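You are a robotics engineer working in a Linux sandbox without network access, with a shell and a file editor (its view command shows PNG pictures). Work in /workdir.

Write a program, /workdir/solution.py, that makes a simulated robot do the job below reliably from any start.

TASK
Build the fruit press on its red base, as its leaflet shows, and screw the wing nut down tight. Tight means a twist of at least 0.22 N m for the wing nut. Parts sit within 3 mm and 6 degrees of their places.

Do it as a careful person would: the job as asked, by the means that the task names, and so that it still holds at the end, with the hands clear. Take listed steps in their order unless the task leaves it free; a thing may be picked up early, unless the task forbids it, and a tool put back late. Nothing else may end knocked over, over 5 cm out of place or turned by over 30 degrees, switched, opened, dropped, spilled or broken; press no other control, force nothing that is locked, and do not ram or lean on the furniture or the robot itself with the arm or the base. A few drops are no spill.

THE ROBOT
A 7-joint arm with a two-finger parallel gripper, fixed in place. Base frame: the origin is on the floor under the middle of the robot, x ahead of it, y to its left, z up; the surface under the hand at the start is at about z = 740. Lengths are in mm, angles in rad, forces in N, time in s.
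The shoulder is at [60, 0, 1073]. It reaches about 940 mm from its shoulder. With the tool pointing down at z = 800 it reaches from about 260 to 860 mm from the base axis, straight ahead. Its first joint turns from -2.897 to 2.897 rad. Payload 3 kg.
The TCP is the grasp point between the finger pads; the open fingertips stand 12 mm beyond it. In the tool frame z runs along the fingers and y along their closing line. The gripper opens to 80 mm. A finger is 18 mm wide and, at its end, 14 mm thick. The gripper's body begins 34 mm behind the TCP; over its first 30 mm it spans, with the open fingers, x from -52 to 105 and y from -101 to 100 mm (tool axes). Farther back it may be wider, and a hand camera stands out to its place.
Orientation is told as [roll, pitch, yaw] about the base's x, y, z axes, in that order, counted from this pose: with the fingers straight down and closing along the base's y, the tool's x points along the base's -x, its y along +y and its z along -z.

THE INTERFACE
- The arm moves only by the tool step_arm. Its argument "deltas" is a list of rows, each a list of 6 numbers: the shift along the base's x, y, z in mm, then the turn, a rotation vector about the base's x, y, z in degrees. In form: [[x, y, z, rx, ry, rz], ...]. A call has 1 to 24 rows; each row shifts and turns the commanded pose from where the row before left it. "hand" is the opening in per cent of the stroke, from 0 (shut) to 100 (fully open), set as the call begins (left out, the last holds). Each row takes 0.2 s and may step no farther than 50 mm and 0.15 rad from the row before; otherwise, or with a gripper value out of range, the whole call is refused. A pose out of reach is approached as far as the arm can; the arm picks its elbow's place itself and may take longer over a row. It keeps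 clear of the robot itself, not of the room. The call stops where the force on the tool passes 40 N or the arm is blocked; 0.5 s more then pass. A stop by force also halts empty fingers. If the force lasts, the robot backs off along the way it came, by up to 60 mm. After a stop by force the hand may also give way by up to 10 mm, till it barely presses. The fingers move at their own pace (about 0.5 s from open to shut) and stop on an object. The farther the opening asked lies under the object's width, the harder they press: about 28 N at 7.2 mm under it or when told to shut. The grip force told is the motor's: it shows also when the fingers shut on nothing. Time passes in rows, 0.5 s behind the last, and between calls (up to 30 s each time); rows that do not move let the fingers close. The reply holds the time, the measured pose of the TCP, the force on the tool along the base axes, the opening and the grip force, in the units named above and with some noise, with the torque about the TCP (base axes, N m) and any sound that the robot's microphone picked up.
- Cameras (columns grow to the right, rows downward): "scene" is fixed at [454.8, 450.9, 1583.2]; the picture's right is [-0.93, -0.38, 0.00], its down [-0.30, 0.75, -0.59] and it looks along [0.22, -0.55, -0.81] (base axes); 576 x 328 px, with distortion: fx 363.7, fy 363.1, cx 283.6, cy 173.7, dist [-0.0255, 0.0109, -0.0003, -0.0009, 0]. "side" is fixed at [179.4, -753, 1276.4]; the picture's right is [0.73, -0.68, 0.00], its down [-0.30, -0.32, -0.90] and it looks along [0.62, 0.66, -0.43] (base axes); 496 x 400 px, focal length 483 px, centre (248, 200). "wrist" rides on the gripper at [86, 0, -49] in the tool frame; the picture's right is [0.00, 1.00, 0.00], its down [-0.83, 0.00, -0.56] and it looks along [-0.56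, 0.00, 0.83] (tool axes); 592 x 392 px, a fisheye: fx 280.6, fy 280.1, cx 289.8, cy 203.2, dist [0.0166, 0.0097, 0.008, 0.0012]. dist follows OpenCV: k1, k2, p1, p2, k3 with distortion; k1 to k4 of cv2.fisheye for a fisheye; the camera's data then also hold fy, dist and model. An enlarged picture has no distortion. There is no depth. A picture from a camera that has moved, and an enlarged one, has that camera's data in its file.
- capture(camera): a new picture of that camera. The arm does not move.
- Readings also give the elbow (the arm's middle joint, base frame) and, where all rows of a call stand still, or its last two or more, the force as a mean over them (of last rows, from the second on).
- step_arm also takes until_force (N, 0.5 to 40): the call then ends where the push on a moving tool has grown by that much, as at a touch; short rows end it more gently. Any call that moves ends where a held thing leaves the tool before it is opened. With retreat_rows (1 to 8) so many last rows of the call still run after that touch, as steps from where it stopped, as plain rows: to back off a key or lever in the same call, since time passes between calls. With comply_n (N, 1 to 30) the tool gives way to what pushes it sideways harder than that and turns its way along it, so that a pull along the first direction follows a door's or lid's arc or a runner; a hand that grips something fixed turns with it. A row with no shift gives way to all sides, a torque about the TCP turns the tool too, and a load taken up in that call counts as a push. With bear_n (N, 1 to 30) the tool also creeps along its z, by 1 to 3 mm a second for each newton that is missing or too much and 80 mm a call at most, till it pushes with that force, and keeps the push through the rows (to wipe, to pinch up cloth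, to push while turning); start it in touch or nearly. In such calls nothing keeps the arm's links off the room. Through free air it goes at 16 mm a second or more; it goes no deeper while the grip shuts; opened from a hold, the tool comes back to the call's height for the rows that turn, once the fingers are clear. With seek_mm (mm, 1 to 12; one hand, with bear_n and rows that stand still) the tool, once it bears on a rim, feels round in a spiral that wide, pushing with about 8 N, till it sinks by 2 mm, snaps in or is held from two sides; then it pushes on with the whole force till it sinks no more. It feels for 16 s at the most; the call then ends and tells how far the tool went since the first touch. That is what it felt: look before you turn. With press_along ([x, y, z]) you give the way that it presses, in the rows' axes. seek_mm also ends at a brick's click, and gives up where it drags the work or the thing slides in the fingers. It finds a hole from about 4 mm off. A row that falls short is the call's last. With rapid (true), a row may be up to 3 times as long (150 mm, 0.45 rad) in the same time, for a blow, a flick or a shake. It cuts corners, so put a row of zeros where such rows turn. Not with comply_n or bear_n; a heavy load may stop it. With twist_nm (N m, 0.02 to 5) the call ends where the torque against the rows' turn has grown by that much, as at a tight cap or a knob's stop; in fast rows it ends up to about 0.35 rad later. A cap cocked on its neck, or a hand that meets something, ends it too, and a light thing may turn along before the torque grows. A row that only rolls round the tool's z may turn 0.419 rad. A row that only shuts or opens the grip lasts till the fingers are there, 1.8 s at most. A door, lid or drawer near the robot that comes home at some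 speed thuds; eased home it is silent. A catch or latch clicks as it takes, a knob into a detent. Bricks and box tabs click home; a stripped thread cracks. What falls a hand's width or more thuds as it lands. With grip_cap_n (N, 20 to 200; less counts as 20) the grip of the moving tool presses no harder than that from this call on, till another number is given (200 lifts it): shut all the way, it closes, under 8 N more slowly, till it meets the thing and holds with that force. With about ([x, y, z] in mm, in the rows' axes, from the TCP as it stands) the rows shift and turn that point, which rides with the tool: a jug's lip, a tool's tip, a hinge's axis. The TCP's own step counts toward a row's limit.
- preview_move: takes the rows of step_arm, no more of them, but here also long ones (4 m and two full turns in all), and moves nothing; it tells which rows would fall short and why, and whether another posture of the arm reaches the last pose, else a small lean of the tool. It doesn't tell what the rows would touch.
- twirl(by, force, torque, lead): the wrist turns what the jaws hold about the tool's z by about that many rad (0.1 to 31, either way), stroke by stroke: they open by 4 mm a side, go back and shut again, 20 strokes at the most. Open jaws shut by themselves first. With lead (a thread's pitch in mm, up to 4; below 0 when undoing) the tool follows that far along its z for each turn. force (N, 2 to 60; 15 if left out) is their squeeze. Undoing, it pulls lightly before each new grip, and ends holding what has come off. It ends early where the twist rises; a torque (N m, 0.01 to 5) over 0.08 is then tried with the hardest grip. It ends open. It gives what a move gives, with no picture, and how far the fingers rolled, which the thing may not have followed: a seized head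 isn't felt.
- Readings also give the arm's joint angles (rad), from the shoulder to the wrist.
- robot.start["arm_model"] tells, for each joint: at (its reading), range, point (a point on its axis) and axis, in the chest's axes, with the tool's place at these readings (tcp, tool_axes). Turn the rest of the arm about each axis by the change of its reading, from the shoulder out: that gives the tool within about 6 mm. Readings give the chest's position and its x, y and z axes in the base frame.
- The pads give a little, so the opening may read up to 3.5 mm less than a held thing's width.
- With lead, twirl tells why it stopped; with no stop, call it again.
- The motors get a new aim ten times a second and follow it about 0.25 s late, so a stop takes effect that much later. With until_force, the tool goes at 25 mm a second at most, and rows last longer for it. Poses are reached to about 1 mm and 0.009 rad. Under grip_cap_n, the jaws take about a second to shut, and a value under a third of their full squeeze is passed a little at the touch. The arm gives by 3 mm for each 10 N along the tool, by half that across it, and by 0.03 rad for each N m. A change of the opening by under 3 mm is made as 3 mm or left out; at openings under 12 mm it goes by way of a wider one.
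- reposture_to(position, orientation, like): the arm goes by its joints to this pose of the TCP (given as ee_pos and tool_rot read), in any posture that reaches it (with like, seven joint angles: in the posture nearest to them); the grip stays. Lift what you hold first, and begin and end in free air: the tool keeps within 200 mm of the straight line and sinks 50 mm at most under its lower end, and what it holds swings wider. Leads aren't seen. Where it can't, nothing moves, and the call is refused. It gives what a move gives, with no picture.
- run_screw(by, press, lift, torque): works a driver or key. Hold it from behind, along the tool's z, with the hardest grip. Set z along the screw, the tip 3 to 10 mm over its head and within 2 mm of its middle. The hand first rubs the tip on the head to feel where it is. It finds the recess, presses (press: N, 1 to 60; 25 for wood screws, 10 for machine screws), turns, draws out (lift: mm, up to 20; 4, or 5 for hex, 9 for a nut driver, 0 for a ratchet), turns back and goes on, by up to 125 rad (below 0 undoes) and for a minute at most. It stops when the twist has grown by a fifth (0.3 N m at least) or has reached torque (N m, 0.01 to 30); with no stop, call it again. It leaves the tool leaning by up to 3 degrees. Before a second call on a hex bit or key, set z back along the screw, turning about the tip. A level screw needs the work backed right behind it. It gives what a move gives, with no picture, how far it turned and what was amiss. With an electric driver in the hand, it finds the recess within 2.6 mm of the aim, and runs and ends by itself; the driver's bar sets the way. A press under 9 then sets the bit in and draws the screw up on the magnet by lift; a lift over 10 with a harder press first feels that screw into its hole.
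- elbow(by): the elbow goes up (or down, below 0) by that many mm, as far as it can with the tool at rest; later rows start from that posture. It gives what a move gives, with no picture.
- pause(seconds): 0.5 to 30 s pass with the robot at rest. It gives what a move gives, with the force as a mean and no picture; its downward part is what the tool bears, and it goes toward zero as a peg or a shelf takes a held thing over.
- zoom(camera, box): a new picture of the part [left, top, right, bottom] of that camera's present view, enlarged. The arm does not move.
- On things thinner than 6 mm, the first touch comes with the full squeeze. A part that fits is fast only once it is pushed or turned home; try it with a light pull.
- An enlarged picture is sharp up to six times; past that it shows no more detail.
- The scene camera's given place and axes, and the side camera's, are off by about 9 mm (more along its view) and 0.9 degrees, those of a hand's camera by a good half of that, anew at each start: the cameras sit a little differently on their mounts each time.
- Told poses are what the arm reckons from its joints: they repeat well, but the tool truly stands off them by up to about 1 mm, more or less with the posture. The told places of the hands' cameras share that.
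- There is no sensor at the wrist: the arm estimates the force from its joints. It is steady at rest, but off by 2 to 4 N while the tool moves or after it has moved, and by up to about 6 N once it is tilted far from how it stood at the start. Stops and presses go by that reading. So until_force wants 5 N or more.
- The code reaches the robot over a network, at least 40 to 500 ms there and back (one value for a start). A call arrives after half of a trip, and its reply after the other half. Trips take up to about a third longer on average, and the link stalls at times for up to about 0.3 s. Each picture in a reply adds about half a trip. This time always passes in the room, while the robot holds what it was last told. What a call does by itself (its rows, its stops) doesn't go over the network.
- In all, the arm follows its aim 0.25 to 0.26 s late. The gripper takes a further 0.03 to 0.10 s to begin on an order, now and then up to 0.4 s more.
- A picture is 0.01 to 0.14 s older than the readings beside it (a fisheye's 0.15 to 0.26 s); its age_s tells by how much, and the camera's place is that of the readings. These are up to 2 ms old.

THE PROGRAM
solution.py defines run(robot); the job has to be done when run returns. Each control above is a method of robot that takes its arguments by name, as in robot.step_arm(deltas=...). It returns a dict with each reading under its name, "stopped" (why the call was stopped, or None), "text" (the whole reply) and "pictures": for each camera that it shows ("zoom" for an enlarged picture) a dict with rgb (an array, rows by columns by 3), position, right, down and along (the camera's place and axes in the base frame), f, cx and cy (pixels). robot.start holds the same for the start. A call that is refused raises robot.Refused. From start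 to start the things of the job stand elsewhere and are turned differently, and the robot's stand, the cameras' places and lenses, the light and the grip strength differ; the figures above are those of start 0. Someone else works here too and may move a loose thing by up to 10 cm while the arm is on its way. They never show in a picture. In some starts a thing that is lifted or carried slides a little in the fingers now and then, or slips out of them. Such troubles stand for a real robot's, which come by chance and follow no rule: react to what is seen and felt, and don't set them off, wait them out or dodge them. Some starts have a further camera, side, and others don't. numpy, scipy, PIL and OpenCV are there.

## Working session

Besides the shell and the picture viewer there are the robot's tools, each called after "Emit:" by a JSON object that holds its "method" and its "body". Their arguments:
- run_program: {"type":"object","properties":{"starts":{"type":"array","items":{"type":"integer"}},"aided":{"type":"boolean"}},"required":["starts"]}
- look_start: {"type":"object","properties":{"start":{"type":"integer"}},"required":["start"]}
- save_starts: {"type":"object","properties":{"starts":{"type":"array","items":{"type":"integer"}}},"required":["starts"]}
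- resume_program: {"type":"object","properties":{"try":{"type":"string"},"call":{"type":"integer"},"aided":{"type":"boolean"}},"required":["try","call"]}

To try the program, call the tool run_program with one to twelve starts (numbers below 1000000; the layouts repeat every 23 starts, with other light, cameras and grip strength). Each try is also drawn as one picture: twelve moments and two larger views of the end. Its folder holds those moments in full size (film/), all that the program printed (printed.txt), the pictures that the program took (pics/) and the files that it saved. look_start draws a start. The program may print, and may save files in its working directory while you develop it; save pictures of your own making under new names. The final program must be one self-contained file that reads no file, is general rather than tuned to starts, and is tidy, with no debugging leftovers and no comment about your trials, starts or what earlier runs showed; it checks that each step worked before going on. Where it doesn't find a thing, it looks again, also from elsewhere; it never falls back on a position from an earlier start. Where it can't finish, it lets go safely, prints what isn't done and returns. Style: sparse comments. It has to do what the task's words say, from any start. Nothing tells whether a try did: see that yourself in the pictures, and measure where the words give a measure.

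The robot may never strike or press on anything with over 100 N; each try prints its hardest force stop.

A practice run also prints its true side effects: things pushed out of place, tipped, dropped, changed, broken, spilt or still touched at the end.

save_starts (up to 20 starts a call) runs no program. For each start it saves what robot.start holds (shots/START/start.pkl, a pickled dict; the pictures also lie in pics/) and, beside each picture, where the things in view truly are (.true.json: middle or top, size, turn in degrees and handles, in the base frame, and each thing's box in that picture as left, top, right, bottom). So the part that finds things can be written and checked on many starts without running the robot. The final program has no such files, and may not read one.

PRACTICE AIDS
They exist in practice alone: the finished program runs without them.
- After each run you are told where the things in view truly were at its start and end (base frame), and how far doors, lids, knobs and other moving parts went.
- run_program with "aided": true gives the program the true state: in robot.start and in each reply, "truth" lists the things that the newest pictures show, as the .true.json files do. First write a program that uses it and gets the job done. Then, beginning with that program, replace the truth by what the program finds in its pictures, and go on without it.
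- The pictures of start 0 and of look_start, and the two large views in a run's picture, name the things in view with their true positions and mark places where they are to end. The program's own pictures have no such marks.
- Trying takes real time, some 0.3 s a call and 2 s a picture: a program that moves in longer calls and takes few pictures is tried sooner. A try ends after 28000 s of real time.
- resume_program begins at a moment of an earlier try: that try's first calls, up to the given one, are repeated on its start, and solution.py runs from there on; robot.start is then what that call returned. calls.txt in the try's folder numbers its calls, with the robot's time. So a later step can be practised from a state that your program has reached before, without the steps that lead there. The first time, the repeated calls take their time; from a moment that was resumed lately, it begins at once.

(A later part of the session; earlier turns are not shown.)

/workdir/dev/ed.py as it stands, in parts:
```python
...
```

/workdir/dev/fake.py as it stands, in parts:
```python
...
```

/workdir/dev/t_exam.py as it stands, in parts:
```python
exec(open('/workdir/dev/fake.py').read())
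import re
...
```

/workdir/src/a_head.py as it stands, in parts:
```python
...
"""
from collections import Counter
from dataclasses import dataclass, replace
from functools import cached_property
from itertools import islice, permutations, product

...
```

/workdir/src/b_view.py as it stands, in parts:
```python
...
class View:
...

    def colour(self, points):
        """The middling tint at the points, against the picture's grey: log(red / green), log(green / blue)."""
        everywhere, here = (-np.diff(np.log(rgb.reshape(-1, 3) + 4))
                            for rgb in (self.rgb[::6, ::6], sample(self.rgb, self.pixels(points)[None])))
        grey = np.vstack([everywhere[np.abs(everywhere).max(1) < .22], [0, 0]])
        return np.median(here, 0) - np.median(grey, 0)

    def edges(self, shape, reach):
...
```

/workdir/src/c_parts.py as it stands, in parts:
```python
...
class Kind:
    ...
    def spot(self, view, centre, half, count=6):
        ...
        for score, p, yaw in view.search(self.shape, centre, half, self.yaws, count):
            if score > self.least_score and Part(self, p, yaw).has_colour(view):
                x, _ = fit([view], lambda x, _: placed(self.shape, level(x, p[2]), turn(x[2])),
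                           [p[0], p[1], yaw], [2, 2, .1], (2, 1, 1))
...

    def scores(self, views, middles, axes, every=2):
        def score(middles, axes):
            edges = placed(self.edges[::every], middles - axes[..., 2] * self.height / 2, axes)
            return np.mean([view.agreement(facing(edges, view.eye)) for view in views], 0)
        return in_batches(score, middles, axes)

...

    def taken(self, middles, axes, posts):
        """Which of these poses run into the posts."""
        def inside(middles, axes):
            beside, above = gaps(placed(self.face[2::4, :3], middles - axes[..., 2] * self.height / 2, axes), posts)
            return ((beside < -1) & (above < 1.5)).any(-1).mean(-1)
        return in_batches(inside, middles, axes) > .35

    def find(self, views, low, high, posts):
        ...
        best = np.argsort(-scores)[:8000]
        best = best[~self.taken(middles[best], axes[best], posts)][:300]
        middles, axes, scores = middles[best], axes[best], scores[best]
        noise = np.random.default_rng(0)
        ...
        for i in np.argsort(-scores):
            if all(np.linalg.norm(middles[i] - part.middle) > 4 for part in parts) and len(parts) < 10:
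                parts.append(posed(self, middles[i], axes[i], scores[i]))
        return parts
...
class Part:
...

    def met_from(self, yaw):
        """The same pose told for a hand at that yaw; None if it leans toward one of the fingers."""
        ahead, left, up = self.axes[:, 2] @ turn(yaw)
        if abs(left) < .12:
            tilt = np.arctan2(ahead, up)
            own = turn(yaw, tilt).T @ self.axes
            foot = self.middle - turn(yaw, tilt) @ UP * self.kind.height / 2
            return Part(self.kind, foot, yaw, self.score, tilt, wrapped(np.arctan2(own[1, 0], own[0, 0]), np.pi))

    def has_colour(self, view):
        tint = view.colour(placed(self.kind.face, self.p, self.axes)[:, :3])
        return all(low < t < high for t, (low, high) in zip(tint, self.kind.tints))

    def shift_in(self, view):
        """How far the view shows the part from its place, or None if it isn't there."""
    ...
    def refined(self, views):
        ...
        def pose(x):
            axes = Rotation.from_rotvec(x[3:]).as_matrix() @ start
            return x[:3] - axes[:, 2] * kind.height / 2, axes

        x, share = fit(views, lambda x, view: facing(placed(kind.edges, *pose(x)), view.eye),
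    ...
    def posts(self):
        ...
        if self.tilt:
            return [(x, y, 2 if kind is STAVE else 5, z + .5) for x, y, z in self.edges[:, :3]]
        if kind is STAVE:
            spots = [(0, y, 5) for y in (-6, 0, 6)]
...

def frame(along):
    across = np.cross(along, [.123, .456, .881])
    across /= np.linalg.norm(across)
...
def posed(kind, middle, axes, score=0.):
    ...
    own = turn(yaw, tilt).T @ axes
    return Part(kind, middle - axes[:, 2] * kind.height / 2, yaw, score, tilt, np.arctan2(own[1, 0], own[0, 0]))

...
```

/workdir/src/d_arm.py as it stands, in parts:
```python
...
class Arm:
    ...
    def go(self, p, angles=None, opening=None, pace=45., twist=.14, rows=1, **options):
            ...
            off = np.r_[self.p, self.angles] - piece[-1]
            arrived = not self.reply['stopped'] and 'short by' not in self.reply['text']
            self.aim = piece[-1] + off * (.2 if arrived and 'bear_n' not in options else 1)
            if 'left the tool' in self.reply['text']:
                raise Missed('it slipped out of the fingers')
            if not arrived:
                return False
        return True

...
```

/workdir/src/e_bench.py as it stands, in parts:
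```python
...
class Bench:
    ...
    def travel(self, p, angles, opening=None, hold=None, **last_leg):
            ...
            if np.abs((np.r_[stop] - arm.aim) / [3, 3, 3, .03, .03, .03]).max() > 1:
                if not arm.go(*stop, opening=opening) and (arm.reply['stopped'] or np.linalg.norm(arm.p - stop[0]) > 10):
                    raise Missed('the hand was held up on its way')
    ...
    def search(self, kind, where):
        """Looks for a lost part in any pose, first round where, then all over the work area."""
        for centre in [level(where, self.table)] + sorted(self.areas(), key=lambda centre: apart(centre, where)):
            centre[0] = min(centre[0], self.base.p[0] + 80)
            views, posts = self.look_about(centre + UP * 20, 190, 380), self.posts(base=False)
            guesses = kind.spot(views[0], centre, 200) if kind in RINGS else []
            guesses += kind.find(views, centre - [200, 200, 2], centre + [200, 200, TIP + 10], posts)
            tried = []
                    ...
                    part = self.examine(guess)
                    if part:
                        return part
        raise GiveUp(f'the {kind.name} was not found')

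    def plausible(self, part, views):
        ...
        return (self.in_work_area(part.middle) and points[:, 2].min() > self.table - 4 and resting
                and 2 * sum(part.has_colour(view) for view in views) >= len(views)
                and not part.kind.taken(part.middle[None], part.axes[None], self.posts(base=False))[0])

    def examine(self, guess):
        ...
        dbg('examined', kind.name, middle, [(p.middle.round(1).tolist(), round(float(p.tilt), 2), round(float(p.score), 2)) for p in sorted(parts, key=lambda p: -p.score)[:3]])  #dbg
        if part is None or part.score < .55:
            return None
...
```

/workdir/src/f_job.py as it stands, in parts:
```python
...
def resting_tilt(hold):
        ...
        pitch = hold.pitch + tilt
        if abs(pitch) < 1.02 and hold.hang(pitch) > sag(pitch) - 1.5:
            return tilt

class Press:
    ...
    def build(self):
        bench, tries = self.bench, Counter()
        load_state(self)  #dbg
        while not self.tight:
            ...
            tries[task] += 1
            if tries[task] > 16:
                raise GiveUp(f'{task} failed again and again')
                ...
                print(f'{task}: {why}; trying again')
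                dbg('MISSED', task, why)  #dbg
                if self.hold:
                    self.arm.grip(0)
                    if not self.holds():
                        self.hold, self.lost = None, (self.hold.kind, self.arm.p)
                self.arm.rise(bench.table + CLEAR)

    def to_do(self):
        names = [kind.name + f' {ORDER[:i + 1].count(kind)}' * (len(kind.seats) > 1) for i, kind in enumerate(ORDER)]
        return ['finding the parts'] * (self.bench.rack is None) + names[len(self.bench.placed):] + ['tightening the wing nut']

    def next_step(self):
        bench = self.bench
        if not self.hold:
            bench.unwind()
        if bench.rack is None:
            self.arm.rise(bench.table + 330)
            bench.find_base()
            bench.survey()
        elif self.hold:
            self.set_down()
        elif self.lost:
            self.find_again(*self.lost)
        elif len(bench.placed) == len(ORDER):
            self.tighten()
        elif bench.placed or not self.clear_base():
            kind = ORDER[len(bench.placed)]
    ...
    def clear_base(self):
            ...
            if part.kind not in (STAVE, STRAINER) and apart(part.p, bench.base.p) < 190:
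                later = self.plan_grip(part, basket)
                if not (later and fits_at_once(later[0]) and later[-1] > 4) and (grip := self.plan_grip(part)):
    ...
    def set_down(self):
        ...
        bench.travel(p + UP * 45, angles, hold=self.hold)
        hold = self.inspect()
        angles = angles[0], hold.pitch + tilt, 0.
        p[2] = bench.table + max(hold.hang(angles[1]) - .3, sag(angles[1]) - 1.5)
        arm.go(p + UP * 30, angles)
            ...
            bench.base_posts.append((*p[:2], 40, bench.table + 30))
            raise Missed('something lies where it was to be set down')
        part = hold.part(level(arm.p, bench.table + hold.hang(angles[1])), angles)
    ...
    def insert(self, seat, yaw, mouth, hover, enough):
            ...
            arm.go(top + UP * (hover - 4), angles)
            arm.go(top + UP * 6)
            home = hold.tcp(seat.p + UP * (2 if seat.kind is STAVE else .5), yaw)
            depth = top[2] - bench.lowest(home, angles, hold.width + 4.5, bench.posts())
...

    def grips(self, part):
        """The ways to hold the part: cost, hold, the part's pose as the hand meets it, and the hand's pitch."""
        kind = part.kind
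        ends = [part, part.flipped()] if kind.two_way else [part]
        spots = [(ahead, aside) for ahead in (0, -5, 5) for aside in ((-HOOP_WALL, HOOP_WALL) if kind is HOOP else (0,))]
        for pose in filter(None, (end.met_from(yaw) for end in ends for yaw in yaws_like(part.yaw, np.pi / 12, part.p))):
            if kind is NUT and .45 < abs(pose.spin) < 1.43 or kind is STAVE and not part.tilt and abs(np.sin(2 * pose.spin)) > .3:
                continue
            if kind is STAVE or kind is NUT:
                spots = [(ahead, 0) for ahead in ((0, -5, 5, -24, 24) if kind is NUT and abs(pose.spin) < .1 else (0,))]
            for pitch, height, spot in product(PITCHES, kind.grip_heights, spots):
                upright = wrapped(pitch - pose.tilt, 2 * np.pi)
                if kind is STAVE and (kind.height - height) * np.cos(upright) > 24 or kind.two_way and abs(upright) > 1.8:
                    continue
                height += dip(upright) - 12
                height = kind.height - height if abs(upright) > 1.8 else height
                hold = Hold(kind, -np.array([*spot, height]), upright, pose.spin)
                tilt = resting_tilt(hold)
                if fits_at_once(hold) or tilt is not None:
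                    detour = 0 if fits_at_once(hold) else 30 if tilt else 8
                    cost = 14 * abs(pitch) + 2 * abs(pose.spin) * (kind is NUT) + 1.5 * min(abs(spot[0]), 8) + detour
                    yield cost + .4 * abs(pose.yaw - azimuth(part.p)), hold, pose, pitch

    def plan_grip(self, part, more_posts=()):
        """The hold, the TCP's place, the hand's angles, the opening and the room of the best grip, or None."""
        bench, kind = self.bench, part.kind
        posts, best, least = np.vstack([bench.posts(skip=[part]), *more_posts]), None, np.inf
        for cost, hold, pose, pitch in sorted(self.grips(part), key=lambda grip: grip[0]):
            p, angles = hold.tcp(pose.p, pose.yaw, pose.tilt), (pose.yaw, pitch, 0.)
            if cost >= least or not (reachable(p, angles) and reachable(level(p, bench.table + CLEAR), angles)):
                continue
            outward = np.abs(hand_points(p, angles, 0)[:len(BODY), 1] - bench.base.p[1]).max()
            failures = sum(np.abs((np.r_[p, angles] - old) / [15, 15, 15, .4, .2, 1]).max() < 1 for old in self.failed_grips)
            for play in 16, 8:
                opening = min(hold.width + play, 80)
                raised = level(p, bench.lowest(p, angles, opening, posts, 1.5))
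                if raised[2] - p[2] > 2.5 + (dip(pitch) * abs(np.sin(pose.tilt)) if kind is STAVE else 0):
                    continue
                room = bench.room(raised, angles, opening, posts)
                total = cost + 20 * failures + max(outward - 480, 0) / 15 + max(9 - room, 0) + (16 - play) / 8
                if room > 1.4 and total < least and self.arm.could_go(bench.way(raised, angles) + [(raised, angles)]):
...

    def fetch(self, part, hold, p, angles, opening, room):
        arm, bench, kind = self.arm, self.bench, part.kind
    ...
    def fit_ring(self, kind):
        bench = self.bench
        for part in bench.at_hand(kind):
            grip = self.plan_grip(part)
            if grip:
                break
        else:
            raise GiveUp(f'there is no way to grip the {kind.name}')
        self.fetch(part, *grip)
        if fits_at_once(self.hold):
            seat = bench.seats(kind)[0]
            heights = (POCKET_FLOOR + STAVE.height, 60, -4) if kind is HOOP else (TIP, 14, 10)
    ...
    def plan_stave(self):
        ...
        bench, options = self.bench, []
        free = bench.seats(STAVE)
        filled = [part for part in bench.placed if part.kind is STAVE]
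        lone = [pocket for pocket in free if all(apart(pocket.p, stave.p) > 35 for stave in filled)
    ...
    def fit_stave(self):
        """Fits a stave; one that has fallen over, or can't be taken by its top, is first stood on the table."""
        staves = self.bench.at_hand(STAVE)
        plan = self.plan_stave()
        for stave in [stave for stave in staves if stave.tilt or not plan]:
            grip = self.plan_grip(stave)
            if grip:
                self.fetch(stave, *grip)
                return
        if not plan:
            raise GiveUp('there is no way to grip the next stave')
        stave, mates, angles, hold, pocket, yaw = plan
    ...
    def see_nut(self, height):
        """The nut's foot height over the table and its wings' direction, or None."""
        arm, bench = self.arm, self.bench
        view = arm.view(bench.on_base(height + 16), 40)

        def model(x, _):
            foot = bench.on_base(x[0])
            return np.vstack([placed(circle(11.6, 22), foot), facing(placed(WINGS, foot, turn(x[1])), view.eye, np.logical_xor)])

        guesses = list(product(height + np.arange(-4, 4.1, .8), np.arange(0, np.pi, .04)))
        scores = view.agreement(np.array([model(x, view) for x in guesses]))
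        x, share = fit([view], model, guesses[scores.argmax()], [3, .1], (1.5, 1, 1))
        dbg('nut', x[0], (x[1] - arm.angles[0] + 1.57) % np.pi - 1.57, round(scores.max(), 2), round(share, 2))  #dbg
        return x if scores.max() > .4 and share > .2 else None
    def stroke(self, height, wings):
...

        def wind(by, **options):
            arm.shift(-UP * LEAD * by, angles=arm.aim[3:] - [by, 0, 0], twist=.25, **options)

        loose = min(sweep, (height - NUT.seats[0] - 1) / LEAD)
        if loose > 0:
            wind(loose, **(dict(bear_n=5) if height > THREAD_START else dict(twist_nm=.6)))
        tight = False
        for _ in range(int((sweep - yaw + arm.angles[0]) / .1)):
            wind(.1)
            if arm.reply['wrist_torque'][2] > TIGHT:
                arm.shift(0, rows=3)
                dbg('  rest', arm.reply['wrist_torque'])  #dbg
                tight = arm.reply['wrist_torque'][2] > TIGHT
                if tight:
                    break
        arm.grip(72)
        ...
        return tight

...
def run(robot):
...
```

```bash
cd /workdir && cp -r src src_v2a && cat > /tmp/e1.py <<'E'
exec(open('/workdir/dev/ed.py').read())
# --- colours in bulk
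sub('b', '''    def colour(self, points):
        """The middling tint at the points, against the picture's grey: log(red / green), log(green / blue)."""
        everywhere, here = (-np.diff(np.log(rgb.reshape(-1, 3) + 4))
                            for rgb in (self.rgb[::6, ::6], sample(self.rgb, self.pixels(points)[None])))
        grey = np.vstack([everywhere[np.abs(everywhere).max(1) < .22], [0, 0]])
        return np.median(here, 0) - np.median(grey, 0)
''', '''    def colours(self, points):
        """For each row of points the middling tint against the picture's grey: log(red / green), log(green / blue)."""
        everywhere, here = (-np.diff(np.log(rgb + 4)) for rgb in (self.rgb[::6, ::6], sample(self.rgb, self.pixels(points))))
        grey = np.vstack([everywhere[np.abs(everywhere).max(-1) < .22], [0, 0]])
        return np.median(here, 1) - np.median(grey, 0)
''')
sub('c', '''            if score > self.least_score and Part(self, p, yaw).has_colour(view):
''', '''            if score > self.least_score and self.coloured([view], p[None], turn(yaw)[None])[0]:
''')
sub('c', '''    def scores(self, views, middles, axes, every=2):
        def score(middles, axes):
            edges = placed(self.edges[::every], middles - axes[..., 2] * self.height / 2, axes)
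''', '''    def feet(self, middles, axes):
        return middles - axes[..., 2] * self.height / 2

    def scores(self, views, middles, axes, every=2):
        def score(middles, axes):
            edges = placed(self.edges[::every], self.feet(middles, axes), axes)
''')
sub('c', '''    def taken(self, middles, axes, posts):
        """Which of these poses run into the posts."""
        def inside(middles, axes):
            beside, above = gaps(placed(self.face[2::4, :3], middles - axes[..., 2] * self.height / 2, axes), posts)
            return ((beside < -1) & (above < 1.5)).any(-1).mean(-1)
        return in_batches(inside, middles, axes) > .35
''', '''    def coloured(self, views, feet, axes):
        """Which of these poses show the part's colour in half of the views."""
        def share(feet, axes):
            (low, high), face = np.transpose(self.tints), placed(self.face[:, :3], feet, axes)
            return np.mean([((low < tints) & (tints < high)).all(1) for tints in (view.colours(face) for view in views)], 0)
        return in_batches(share, feet, axes) >= .5

    def possible(self, views, feet, axes, posts):
        """Which of these poses have the part's colour and don't run into the posts."""
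        def inside(feet, axes):
            beside, above = gaps(placed(self.face[2::4, :3], feet, axes), posts)
            return ((beside < -1) & (above < 1.5)).any(-1).mean(-1)
        return (in_batches(inside, feet, axes) < .35) & self.coloured(views, feet, axes)
''')
sub('c', '''        best = best[~self.taken(middles[best], axes[best], posts)][:300]
''', '''        best = best[self.possible(views, self.feet(middles[best], axes[best]), axes[best], posts)]
        best = best[places_in_crowd(middles[best]) < 15][:300]
''')
sub('c', '''            if all(np.linalg.norm(middles[i] - part.middle) > 4 for part in parts) and len(parts) < 10:
''', '''            if len(parts) < 30 and all(np.linalg.norm(middles[i] - part.middle) > 4 for part in parts):
''')
sub('c', '''    def has_colour(self, view):
        tint = view.colour(placed(self.kind.face, self.p, self.axes)[:, :3])
        return all(low < t < high for t, (low, high) in zip(tint, self.kind.tints))

''', '')
sub('c', '''def frame(along):
''', '''def places_in_crowd(points):
    """For each point, how many before it lie in the same 15 mm cell."""
    cells = defaultdict(count)
    return np.array([next(cells[tuple(point // 15)]) for point in points])


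def frame(along):
''')
sub('a', 'from collections import Counter\n', 'from collections import Counter, defaultdict\n')
sub('a', 'from itertools import islice,', 'from itertools import count, islice,')
sub('c', "            return x[:3] - axes[:, 2] * kind.height / 2, axes\n", "            return kind.feet(x[:3], axes), axes\n")
sub('c', "    return Part(kind, middle - axes[:, 2] * kind.height / 2, yaw,", "    return Part(kind, kind.feet(middle, axes), yaw,")
sub('c', '''            return [(x, y, 2 if kind is STAVE else 5, z + .5) for x, y, z in self.edges[:, :3]]
''', '''            return ([(x, y, 2 if kind is STAVE else 5, z + .5) for x, y, z in self.edges[:, :3]]
                    + [(x, y, 5, z + 4) for x, y, z in placed(kind.face[1:-1, :3], self.p, self.axes) if kind is STAVE])
''')
sub('c', '''    def met_from(self, yaw):
        """The same pose told for a hand at that yaw; None if it leans toward one of the fingers."""
        ahead, left, up = self.axes[:, 2] @ turn(yaw)
        if abs(left) < .12:
            tilt = np.arctan2(ahead, up)
            own = turn(yaw, tilt).T @ self.axes
            foot = self.middle - turn(yaw, tilt) @ UP * self.kind.height / 2
            return Part(self.kind, foot, yaw, self.score, tilt, wrapped(np.arctan2(own[1, 0], own[0, 0]), np.pi))
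''', '''    def met_from(self, yaw, height):
        """The pose that the pads of a hand at that yaw give it as they shut at that height, and how far they right it."""
        ahead, left, up = self.axes[:, 2] @ turn(yaw)
        tilt = np.arctan2(ahead, up)
        own = turn(yaw, tilt).T @ self.axes
        foot = self.p + (self.axes[:, 2] - turn(yaw, tilt)[:, 2]) * min(height, self.kind.height)
        return Part(self.kind, foot, yaw, self.score, tilt, wrapped(np.arctan2(own[1, 0], own[0, 0]), np.pi)), abs(left)
''')
# --- search
sub('e', '''        for centre in [level(where, self.table)] + sorted(self.areas(), key=lambda centre: apart(centre, where)):
''', '''        doubtful = []
        for centre in [level(where, self.table)] + sorted(self.areas(), key=lambda centre: apart(centre, where)):
''')
sub('e', '''            guesses = kind.spot(views[0], centre, 200) if kind in RINGS else []
''', '''            guesses = [replace(seat, score=kind.scores(views, seat.middle[None], seat.axes[None])[0]) for seat in self.seats(kind)]
            guesses += kind.spot(views[0], centre, 200) if kind in RINGS else []
''')
sub('e', '''                    if part:
                        return part
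        raise GiveUp(f'the {kind.name} was not found')
''', '''                    if part and part.score > .62:
                        return part
                    doubtful += [part] if part else []
        if not doubtful:
            raise GiveUp(f'the {kind.name} was not found')
        return max(doubtful, key=lambda part: part.score)
''')
sub('e', '''                and 2 * sum(part.has_colour(view) for view in views) >= len(views)
                and not part.kind.taken(part.middle[None], part.axes[None], self.posts(base=False))[0])
''', '''                and part.kind.possible(views, part.p[None], part.axes[None], self.posts(base=False))[0])
''')
sub('e', "part.score < .55", "part.score < .5")
# --- arm
sub('d', '''            if not arrived:
                return False
''', '''            if self.reply['stopped'] and not options.keys() & {'until_force', 'twist_nm', 'bear_n'}:
                raise Missed('the hand ran into something')
            if not arrived:
                return False
''')
sub('e', "if not arm.go(*stop, opening=opening) and (arm.reply['stopped'] or np.linalg.norm(arm.p - stop[0]) > 10):", "if not arm.go(*stop, opening=opening) and np.linalg.norm(arm.p - stop[0]) > 10:")
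E
python3 /tmp/e1.py; grep -n "count" src/*.py | head -30; grep -h "short by\|fell short" runs/0[23]*/moves.txt | head -3 | cut -c200-; python3 - <<'E'
import glob,re,collections
c=collections.Counter()
for f in glob.glob('/workdir/runs/0[23]*/moves.txt'):
    for l in open(f):
        m=re.search(r"\['.*",l)
        if m: c[re.sub(r'[-0-9.]+','N',m[0])[:130]]+=1
for k,v in c.most_common(30): print(v,k)
E
```

```text
src/a_head.py:9:from itertools import count, islice, permutations, product
src/b_view.py:5:def circle(radius, z, count=None):
src/b_view.py:6:    a = np.linspace(0, 2 * np.pi, count or int(16 + radius), endpoint=False)
src/b_view.py:10:def line(a, b, count):
src/b_view.py:12:    return np.c_[np.linspace(a, b, count + 2)[1:-1], np.tile((b - a) / np.linalg.norm(b - a), (count, 1))]
src/b_view.py:15:def oblong(x, y, z, counts=(3, 5)):
src/b_view.py:17:    return np.vstack([line(corners[i - 1], corners[i], counts[1 - i % 2]) for i in range(4)])
src/b_view.py:29:def box(middle, half, counts):
src/b_view.py:33:        edge = line(middle + (one + other - end) * half, middle + (one + other + end) * half, counts[k])
src/b_view.py:34:        edges.append(np.c_[edge, np.tile(np.r_[one, other], (counts[k], 1))])
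src/b_view.py:138:    def search(self, shape, centre, half, yaws, count):
src/b_view.py:154:        peaks = sorted(peaks, key=lambda at: -best[tuple(at)])[:count]
src/c_parts.py:2:# Heights count from a part's foot; seats, the spindle's tip and the pockets' rim from the table.
src/c_parts.py:21:    def spot(self, view, centre, half, count=6):
src/c_parts.py:24:        for score, p, yaw in view.search(self.shape, centre, half, self.yaws, count):
src/c_parts.py:173:    cells = defaultdict(count)
src/d_arm.py:26:        count = max(rows, int(max(np.linalg.norm(way[:3]) / pace, (abs(way[3]) + np.hypot(*way[4:])) / twist)) + 1)
src/d_arm.py:27:        poses = np.linspace(self.aim, goal, count + 1)
src/d_arm.py:30:        for i in range(0, count, 24):
src/e_bench.py:17:        return ORDER[len(self.placed):].count(kind)
src/f_job.py:50:        names = [kind.name + f' {ORDER[:i + 1].count(kind)}' * (len(kind.seats) > 1) for i, kind in enumerate(ORDER)]
156 ['stopped in row N: the force on the tool changed by as much as was asked; the commanded pos']
68 ['heard: thud']
61 ['stopped in row N: the force on the tool passed its limit at N N (the readings are from af']
22 ['stopped in row N: the force on the tool changed by as much as was asked; the commanded po']
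22 ['left the tool']
15 ['stopped in row N: the torque grew by the amount asked; the commanded pose is now the measu']
8 ['heard: thud', 'left the tool']
6 ['out of reach, approached as far as the arm can: row N (row N: joint N at its end (N is at ']
6 ['out of reach, approached as far as the arm can: row N (row N: the arm is stretched; short ']
5 ['out of reach, approached as far as the arm can: row N (row N: joint N at its end (N is a']
4 ['stopped in row N: the held thing left the tool; the commanded pose is now the measured one']
4 ['heard: thud', 'stopped in row N: the held thing left the tool; the commanded pose is now the measured one']
2 ['stopped in row N: the torque grew by the amount asked; the commanded pose is now the meas']
```

```bash
cd /workdir && cat > /tmp/e2.py <<'E'
exec(open('/workdir/dev/ed.py').read())
sub('a', 'from collections import Counter, defaultdict\n', 'from collections import Counter\n')
sub('a', 'from itertools import count, islice,', 'from itertools import islice,')
sub('c', '''def places_in_crowd(points):
    """For each point, how many before it lie in the same 15 mm cell."""
    cells = defaultdict(count)
    return np.array([next(cells[tuple(point // 15)]) for point in points])
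''', '''def places_in_crowd(points):
    """For each point, how many before it lie in the same 15 mm cell."""
    cells = points // 15 @ [1, 1e3, 1e6]
    return np.array([np.sum(cells[:i] == cell) for i, cell in enumerate(cells)])
''')
sub('d', '''            arrived = not self.reply['stopped'] and 'short by' not in self.reply['text']
''', '''            short = 'short by' in self.reply['text']
            arrived = not (short or self.reply['stopped'])
''')
sub('d', "            if self.reply['stopped'] and not options.keys() & {'until_force', 'twist_nm', 'bear_n'}:", "            if not (arrived or short or options.keys() & {'until_force', 'twist_nm', 'bear_n'}):")

sub('f', '''        if abs(pitch) < 1.02 and hold.hang(pitch) > sag(pitch) - 1.5:
''', '''        if abs(pitch) < 1.02 and (hold.kind is STAVE and tilt or hold.hang(pitch) > sag(pitch) - 1.5):
''')
sub('f', "            if tries[task] > 16:", "            if tries[task] > 30:")
sub('f', '''                dbg('MISSED', task, why)  #dbg
                if self.hold:
                    self.arm.grip(0)
                    if not self.holds():
                        self.hold, self.lost = None, (self.hold.kind, self.arm.p)
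                self.arm.rise(bench.table + CLEAR)
''', '''                dbg('MISSED', task, why)  #dbg
''')
sub('f', "        bench, tries = self.bench, Counter()\n", "        tries = Counter()\n")
sub('f', '''        bench = self.bench
        if not self.hold:
            bench.unwind()
        if bench.rack is None:
            self.arm.rise(bench.table + 330)
''', '''        arm, bench = self.arm, self.bench
        if self.hold:
            arm.grip(0)
            if not self.holds():
                self.hold, self.lost = None, (self.hold.kind, arm.p)
        arm.rise(bench.table + CLEAR)
        if not self.hold:
            bench.unwind()
        if bench.rack is None:
            arm.rise(bench.table + 330)
''')
sub('f', '''        hold = self.inspect()
        angles = angles[0], hold.pitch + tilt, 0.
''', '''        hold = self.hold if self.hold.kind is STAVE and abs(self.hold.pitch) > .5 else self.inspect()
        angles = angles[0], hold.pitch + tilt, 0.
''')
sub('f', "            raise Missed('something lies where it was to be set down')", "            raise Missed('it could not be set down there')")
sub('f', '''            arm.go(top + UP * 6)
            home =''', '''            if not arm.go(top + UP * 6, until_force=10):
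                break
            home =''')
s = open('/workdir/src/f_job.py').read()
a, b = s.index('    def grips(self, part):'), s.index('    def fetch(self, part')
s = s[:a] + '''    def grips(self, part):
        """The ways to hold the part: cost, hold, the part's pose as the hand meets it, and the hand's pitch."""
        kind = part.kind
        ends = [part, part.flipped()] if kind.two_way else [part]
        for end, yaw, height in product(ends, yaws_like(part.yaw, np.pi / 12, part.p), kind.grip_heights):
            pose, righted = end.met_from(yaw, height)
            skew = abs(pose.spin) * (kind is NUT) + abs(np.sin(2 * pose.spin)) * (kind is STAVE)
            if righted > .3 or kind is NUT and .45 < skew < 1.43 or kind is STAVE and not part.tilt and skew > .3:
                continue
            aheads = (0,) if kind is STAVE else (0, -5, 5, -24, 24) if kind is NUT and skew < .1 else (0, -5, 5)
            for pitch, ahead, aside in product(PITCHES, aheads, (-HOOP_WALL, HOOP_WALL) if kind is HOOP else (0,)):
                upright = wrapped(pitch - pose.tilt, 2 * np.pi)
                if kind is STAVE and (kind.height - height) * np.cos(upright) > 24 or kind.two_way and abs(upright) > 1.8:
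                    continue
                up = height + dip(upright) - 12
                hold = Hold(kind, -np.array([ahead, aside, kind.height - up if abs(upright) > 1.8 else up]), upright, pose.spin)
                tilt = resting_tilt(hold)
                if fits_at_once(hold) or tilt is not None:
                    detour = 0 if fits_at_once(hold) else 30 if tilt else 8
                    cost = 14 * abs(pitch) + 2 * skew + 40 * righted + 1.5 * min(abs(ahead), 8) + detour
                    yield cost + .4 * abs(yaw - azimuth(part.p)), hold, pose, pitch

    def plan_grip(self, part, posts=None):
        """The hold, the TCP's place, the hand's angles, the opening and the room of the best grip, or None."""
        bench, kind = self.bench, part.kind
        posts, best, least = bench.posts(skip=[part]) if posts is None else posts, None, np.inf
        for cost, hold, pose, pitch in sorted(self.grips(part), key=lambda grip: grip[0]):
            p, angles = hold.tcp(pose.p, pose.yaw, pose.tilt), (pose.yaw, pitch, 0.)
            if cost >= least or not (reachable(p, angles) and reachable(level(p, bench.table + CLEAR), angles)):
                continue
            outward = np.abs(hand_points(p, angles, 0)[:len(BODY), 1] - bench.base.p[1]).max()
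            failures = sum(np.abs((np.r_[p, angles] - old) / [15, 15, 15, .4, .2, 1]).max() < 1 for old in self.failed_grips)
            for play in 16, 8:
                opening = min(hold.width + play, 80)
                raised = level(p, bench.lowest(p, angles, opening, posts, 1.5))
                if raised[2] - p[2] > 2.5 + (dip(pitch) * abs(np.sin(pose.tilt)) if kind is STAVE else 0):
                    continue
                room = bench.room(raised, angles, opening, posts)
                total = cost + 20 * failures + max(outward - 480, 0) / 15 + max(9 - room, 0) + (16 - play) / 8
                if room > 1.4 and total < least and self.arm.could_go(bench.way(raised, angles) + [(raised, angles)]):
                    held = replace(hold, offset=(pose.p - raised) @ turn(pose.yaw, pose.tilt))
                    best, least = (held, raised, angles, opening, room), total
        if best: dbg('grip', kind.name, round(least, 1), best[0].offset, round(best[0].pitch, 2), *(np.round(v, 2) for v in best[1:]))  #dbg
        return best

    def take(self, parts, insist=True):
        """Picks up one of the parts or, if none has a grip, makes room for one; tells whether it did either."""
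        for part in parts:
            if grip := self.plan_grip(part):
                self.fetch(part, *grip)
                return True
        return insist and any(self.push_clear(part) or self.make_room(part) for part in parts)

    def make_room(self, part):
        """Picks up another part that keeps the hand from this one; tells whether there was one."""
        bench = self.bench
        movable = [other for other in bench.loose + bench.placed if other in bench.loose or other.kind is part.kind is STAVE]
        grip = self.plan_grip(part, bench.posts(skip=movable))
        for other in movable if grip else []:
            if other is not part and bench.room(*grip[1:4], np.array(other.posts())) < 2 and (way := self.plan_grip(other)):
                dbg('make room', other.kind.name, other.p)  #dbg
                if other in bench.placed:
                    bench.placed.remove(other)
                    bench.loose.append(other)
                self.fetch(other, *way)
                return True
        return False

    def pushes(self, part):
        """The pushes that slide a lying part to where it has a grip: the TCP's start, the hand's angles and the shift."""
        bench, points = self.bench, part.edges[:, :3]
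        posts, all_posts = bench.posts(skip=[part]), bench.posts()
        if points[:, 2].max() > bench.table + 30:
            return
        gap = min(gaps(points, posts)[0].min() - 1, 2)
        for length, yaw in product((40, 70, 100), part.yaw + np.arange(0, 6.2, np.pi / (2 if part.kind is STAVE else 6))):
            way, steps = heading(yaw), np.linspace(0, length, 6)
            moved = replace(part, p=part.p + way * length)
            if (not bench.in_work_area(moved.middle + [30, 0, 0]) or moved.middle[0] < bench.base.p[0] - 240
                    or min(gaps(points + way * step, posts)[0].min() for step in steps) < gap):
                continue
            behind = part.middle + way * (((points - part.middle) @ way).min() - 21)
            for pitch, turned in product(PITCHES[:9], yaws_like(yaw, np.pi / 2, part.p)):
                angles = turned, pitch, 0.
                start = level(behind - 8 * tool_axes(angles)[:, 2], bench.table + sag(pitch) + .5)
                if (bench.room(start, angles, 0, all_posts) > 1.5
                        and all(reachable(start + way * step + UP * up, angles) for step in (0, length) for up in (0, CLEAR))
                        and all(bench.room(start + way * step, angles, 0, posts) > 1.5 for step in steps)):
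                    if self.plan_grip(moved, posts):
                        yield start, angles, way * (length + 8)
                    break

    def push_clear(self, part):
        """Slides a hemmed-in part into the open with shut fingers; tells whether there was a way."""
        arm, bench = self.arm, self.bench
        for start, angles, shift in self.pushes(part):
            if arm.could_go(bench.way(start, angles) + [(start, angles), (start + shift, angles)]):
                dbg('push', part.kind.name, part.middle, start, np.round(angles, 2), shift)  #dbg
                bench.travel(start + UP * 30, angles, 0, until_force=10)
                self.lose(part)
                if not (arm.go(start, pace=5, until_force=7) and arm.shift(shift, pace=5, until_force=12)):
                    raise Missed('it could not be pushed clear')
                arm.shift(-shift * 5 / np.linalg.norm(shift))
                return True
        return False

''' + s[b:]
open('/workdir/src/f_job.py', 'w').write(s)
sub('f', "later = self.plan_grip(part, basket)", "later = self.plan_grip(part, np.vstack([bench.posts(skip=[part]), basket]))")
sub('f', '''        for part in bench.at_hand(kind):
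            grip = self.plan_grip(part)
            if grip:
                break
        else:
            raise GiveUp(f'there is no way to grip the {kind.name}')
        self.fetch(part, *grip)
        if fits_at_once(self.hold):
''', '''        if not self.take(bench.at_hand(kind)):
            raise GiveUp(f'there is no way to grip the {kind.name}')
        if self.hold and self.hold.kind is kind and fits_at_once(self.hold):
''')
sub('f', '''        staves = self.bench.at_hand(STAVE)
        plan = self.plan_stave()
        for stave in [stave for stave in staves if stave.tilt or not plan]:
            grip = self.plan_grip(stave)
            if grip:
                self.fetch(stave, *grip)
                return
        if not plan:
''', '''        bench, plan = self.bench, self.plan_stave()
        awkward = [stave for stave in bench.at_hand(STAVE) if stave.tilt or not plan]
        if self.take(awkward, insist=not plan or any(apart(stave.middle, bench.base.p) < 150 for stave in awkward)):
            return
        if not plan:
''')
sub('f', '''        free = bench.seats(STAVE)
        filled =''', '''        fallen = np.array([post for part in bench.loose if part.tilt for post in part.posts()]).reshape(-1, 4)
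        free = [pocket for pocket in bench.seats(STAVE) if np.maximum(*gaps(pocket.edges[:, :3], fallen)).min(initial=9) > 1]
        filled =''')
sub('f', '''        arm.grip(0)
        if not -3.5 < arm.opening - NUT.width < 2:
            arm.grip(72)
            raise Missed('the fingers did not shut on the hub')

        def wind(by, **options):
            arm.shift(-UP * LEAD * by, angles=arm.aim[3:] - [by, 0, 0], twist=.25, **options)

        loose = min(sweep, (height - NUT.seats[0] - 1) / LEAD)
        if loose > 0:
            wind(loose, **(dict(bear_n=5) if height > THREAD_START else dict(twist_nm=.6)))
        tight = False
        for _ in range(int((sweep - yaw + arm.angles[0]) / .1)):
            wind(.1)
            if arm.reply['wrist_torque'][2] > TIGHT:
                arm.shift(0, rows=3)
                dbg('  rest', arm.reply['wrist_torque'])  #dbg
                tight = arm.reply['wrist_torque'][2] > TIGHT
                if tight:
                    break
        arm.grip(72)
        dbg('stroke', arm.p, round(yaw - arm.angles[0], 2), arm.reply['wrist_torque'], tight)  #dbg
        return tight
''', '''
        def wind(by, **options):
            arm.shift(-UP * LEAD * by, angles=arm.aim[3:] - [by, 0, 0], twist=.25, **options)

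        try:
            arm.grip(0)
            if not -3.5 < arm.opening - NUT.width < 2:
                raise Missed('the fingers did not shut on the hub')
            loose = min(sweep, (height - NUT.seats[0] - 1) / LEAD)
            if loose > 0:
                wind(loose, **(dict(bear_n=5) if height > THREAD_START else dict(twist_nm=.6)))
            for _ in range(int((sweep - yaw + arm.angles[0]) / .1)):
                wind(.1)
                if arm.reply['wrist_torque'][2] > TIGHT:
                    arm.shift(0, rows=3)
                    dbg('  rest', arm.reply['wrist_torque'])  #dbg
                    if arm.reply['wrist_torque'][2] > TIGHT:
                        return True
            return False
        finally:
            arm.grip(72)
''')
sub('f', '''    except (GiveUp, Missed) as why:
        print(f'Stopped''', '''    except Exception as why:
        dbg(__import__('traceback').format_exc())  #dbg
        print(f'Stopped''')
E
python3 /tmp/e2.py && cat > dev/t_a.py <<'E'
exec(open('/workdir/dev/fake.py').read())
for run,step,nth,i0 in (('030_start4','stave 6',1,46),('030_start5','stave 2',1,37),('030_start5','stave 7',1,86)):
    press=press_at(run,step,nth); b=press.bench
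    V=views('runs/'+run)[i0:i0+4]
    centre=V[0].d['target']-UP*20; t=time.time()
    G=STAVE.find(V,centre-[200,200,2],centre+[200,200,TIP+10],b.posts(base=False)); print(run,time.time()-t)
    for g in [g for g in G if b.plausible(g,V)][:4]:
        print('   ',g.middle-b.base.p,round(g.tilt,2),round(g.score,2))
for run,step,nth in (('030_start3','stave 5',-1),('030_start3','stave 9',-1),('030_start5','stave 6',0),('030_start5','stave 9',0),('030_start6','stave 5',0),('030_start6','stave 9',0),('030_start1','wing nut',-1)):
    try: press=press_at(run,step,nth)
    except Exception as e: print(run,step,e); continue
    b=press.bench
    for part in [p for p in b.loose if p.tilt]:
        t=time.time(); print(run,step,part.middle-b.base.p,round(part.tilt,2),round(part.yaw,2))
        if not press.plan_grip(part):
            print('  push',next(press.pushes(part),None))
            press.fetch=lambda *a:None
            print('  room',press.make_room(part))
        print('  t',round(time.time()-t,1))
E
python3 dev/t_a.py
```

```text
030_start4 13.188344955444336
    [-12.46  41.41  73.62] 0.03 0.68
    [ 56.65 157.4   11.93] 1.46 0.67
    [-12.91  42.48  68.98] 0.02 0.64
    [ 56.16 183.86  10.58] 1.53 0.63
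030_start5 10.062873840332031
    [ 50.3  164.82   8.82] 1.57 0.73
    [ 50.12 143.64  16.41] 1.44 0.66
    [ 51.69 150.23  10.85] 1.49 0.66
    [-37.21  26.23  75.36] 0.03 0.64
030_start5 12.017152070999146
    [-45.47 109.89  13.53] 1.49 0.73
    [127.5  117.08  54.04] 0.13 0.64
    [131.75 117.47  52.35] 0.19 0.61
    [ 47.12 154.3   30.78] 1.52 0.57
030_start3 stave 5 [-27.52 -28.38  68.61] 0.81 0.63
grip stave 46.1 [ -7.69   0.   -11.48] 1.73 [ 696.12 -118.69  834.87] [ 0.63 -0.6   0.  ] 38.52 1.91
  t 0.1
030_start3 stave 5 [-62.86 -66.59   5.73] 1.57 -0.95
grip stave 16.8 [ 10.64  -0.   -76.26] -0.97 [ 690.08 -226.74  755.76] [-0.95  0.6   0.  ] 38.36 9.82
  push (array([ 608.09, -117.17,  755.4 ]), (np.float64(0.6251614659214033), -0.3, 0.0), array([ 28.09, -38.92,   0.  ]))
  room False
  t 3.6
030_start3 stave 9 [-27.52 -28.38  68.61] 0.81 0.63
  push None
grip stave 39.0 [  0.     0.   -33.82] 1.73 [ 687.35 -125.07  813.88] [ 0.63 -0.6   0.  ] 38.52 9.77
grip stave 25.4 [  0.     0.   -77.19] 0.7 [ 663.8  -100.36  845.96] [-1.57  0.7   0.  ] 26.0 1.96
make room stave [ 663.8  -100.36  768.77]
  room True
  t 1.3
030_start3 stave 9 [-62.86 -66.59   5.73] 1.57 -0.95
grip stave 16.8 [ 10.64  -0.   -76.26] -0.97 [ 690.08 -226.74  755.76] [-0.95  0.6   0.  ] 38.36 9.82
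  push (array([ 608.09, -117.17,  755.4 ]), (np.float64(0.6251614659214033), -0.3, 0.0), array([ 28.09, -38.92,   0.  ]))
  room False
  t 3.6
030_start5 stave 6 [-47.45 110.98   5.12] 1.57 -0.57
grip stave 34.8 [ -8.41  -0.   -47.02] 1.58 [559.   363.56 753.03] [-0.57  0.    0.  ] 30.66 5.99
  t 0.5
030_start5 stave 9 [-47.45 110.98   5.12] 1.57 -0.57
grip stave 36.5 [ -8.33  -0.   -32.02] 1.58 [571.64 355.49 753.03] [-0.57  0.    0.  ] 38.66 3.3
  t 1.6
030_start5 stave 9 [-47.53 110.89   4.94] 1.57 -0.56
grip stave 36.8 [ -8.52   0.   -32.01] 1.57 [571.61 355.44 753.03] [-0.56  0.    0.  ] 38.56 2.98
  t 1.5
030_start6 stave 5 [ 18.01 -16.56  52.71] 1.38 -0.06
  push None
grip stave 23.5 [ -3.39   0.   -65.08] 0.93 [649.65  32.25 799.97] [ 3.08 -0.45  0.  ] 28.65 1.5
grip stave 10.8 [  0.     0.   -75.55] 0.2 [656.18  50.05 844.6 ] [0.  0.2 0. ] 38.0 10.53
make room stave [656.18  50.05 769.05]
  room True
  t 0.7
030_start6 stave 9 [ 18.01 -16.56  52.71] 1.38 -0.06
  push None
grip stave 23.5 [ -3.39   0.   -65.08] 0.93 [649.65  32.25 799.97] [ 3.08 -0.45  0.  ] 28.65 1.5
grip stave 10.8 [  0.     0.   -75.55] 0.2 [656.18  50.05 844.6 ] [0.  0.2 0. ] 38.0 10.53
make room stave [656.18  50.05 769.05]
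  room True
  t 0.9
030_start1 wing nut [-20.97  25.04 130.76] 0.34 -0.95
grip wing nut 12.7 [  0.     0.   -18.52] -0.2 [ 591.16 -126.9   878.18] [-0.42  0.1   0.  ] 41 5.04
  t 0.1
```

```bash
cd /workdir && python3 build.py
```

```text
1581 lines
```

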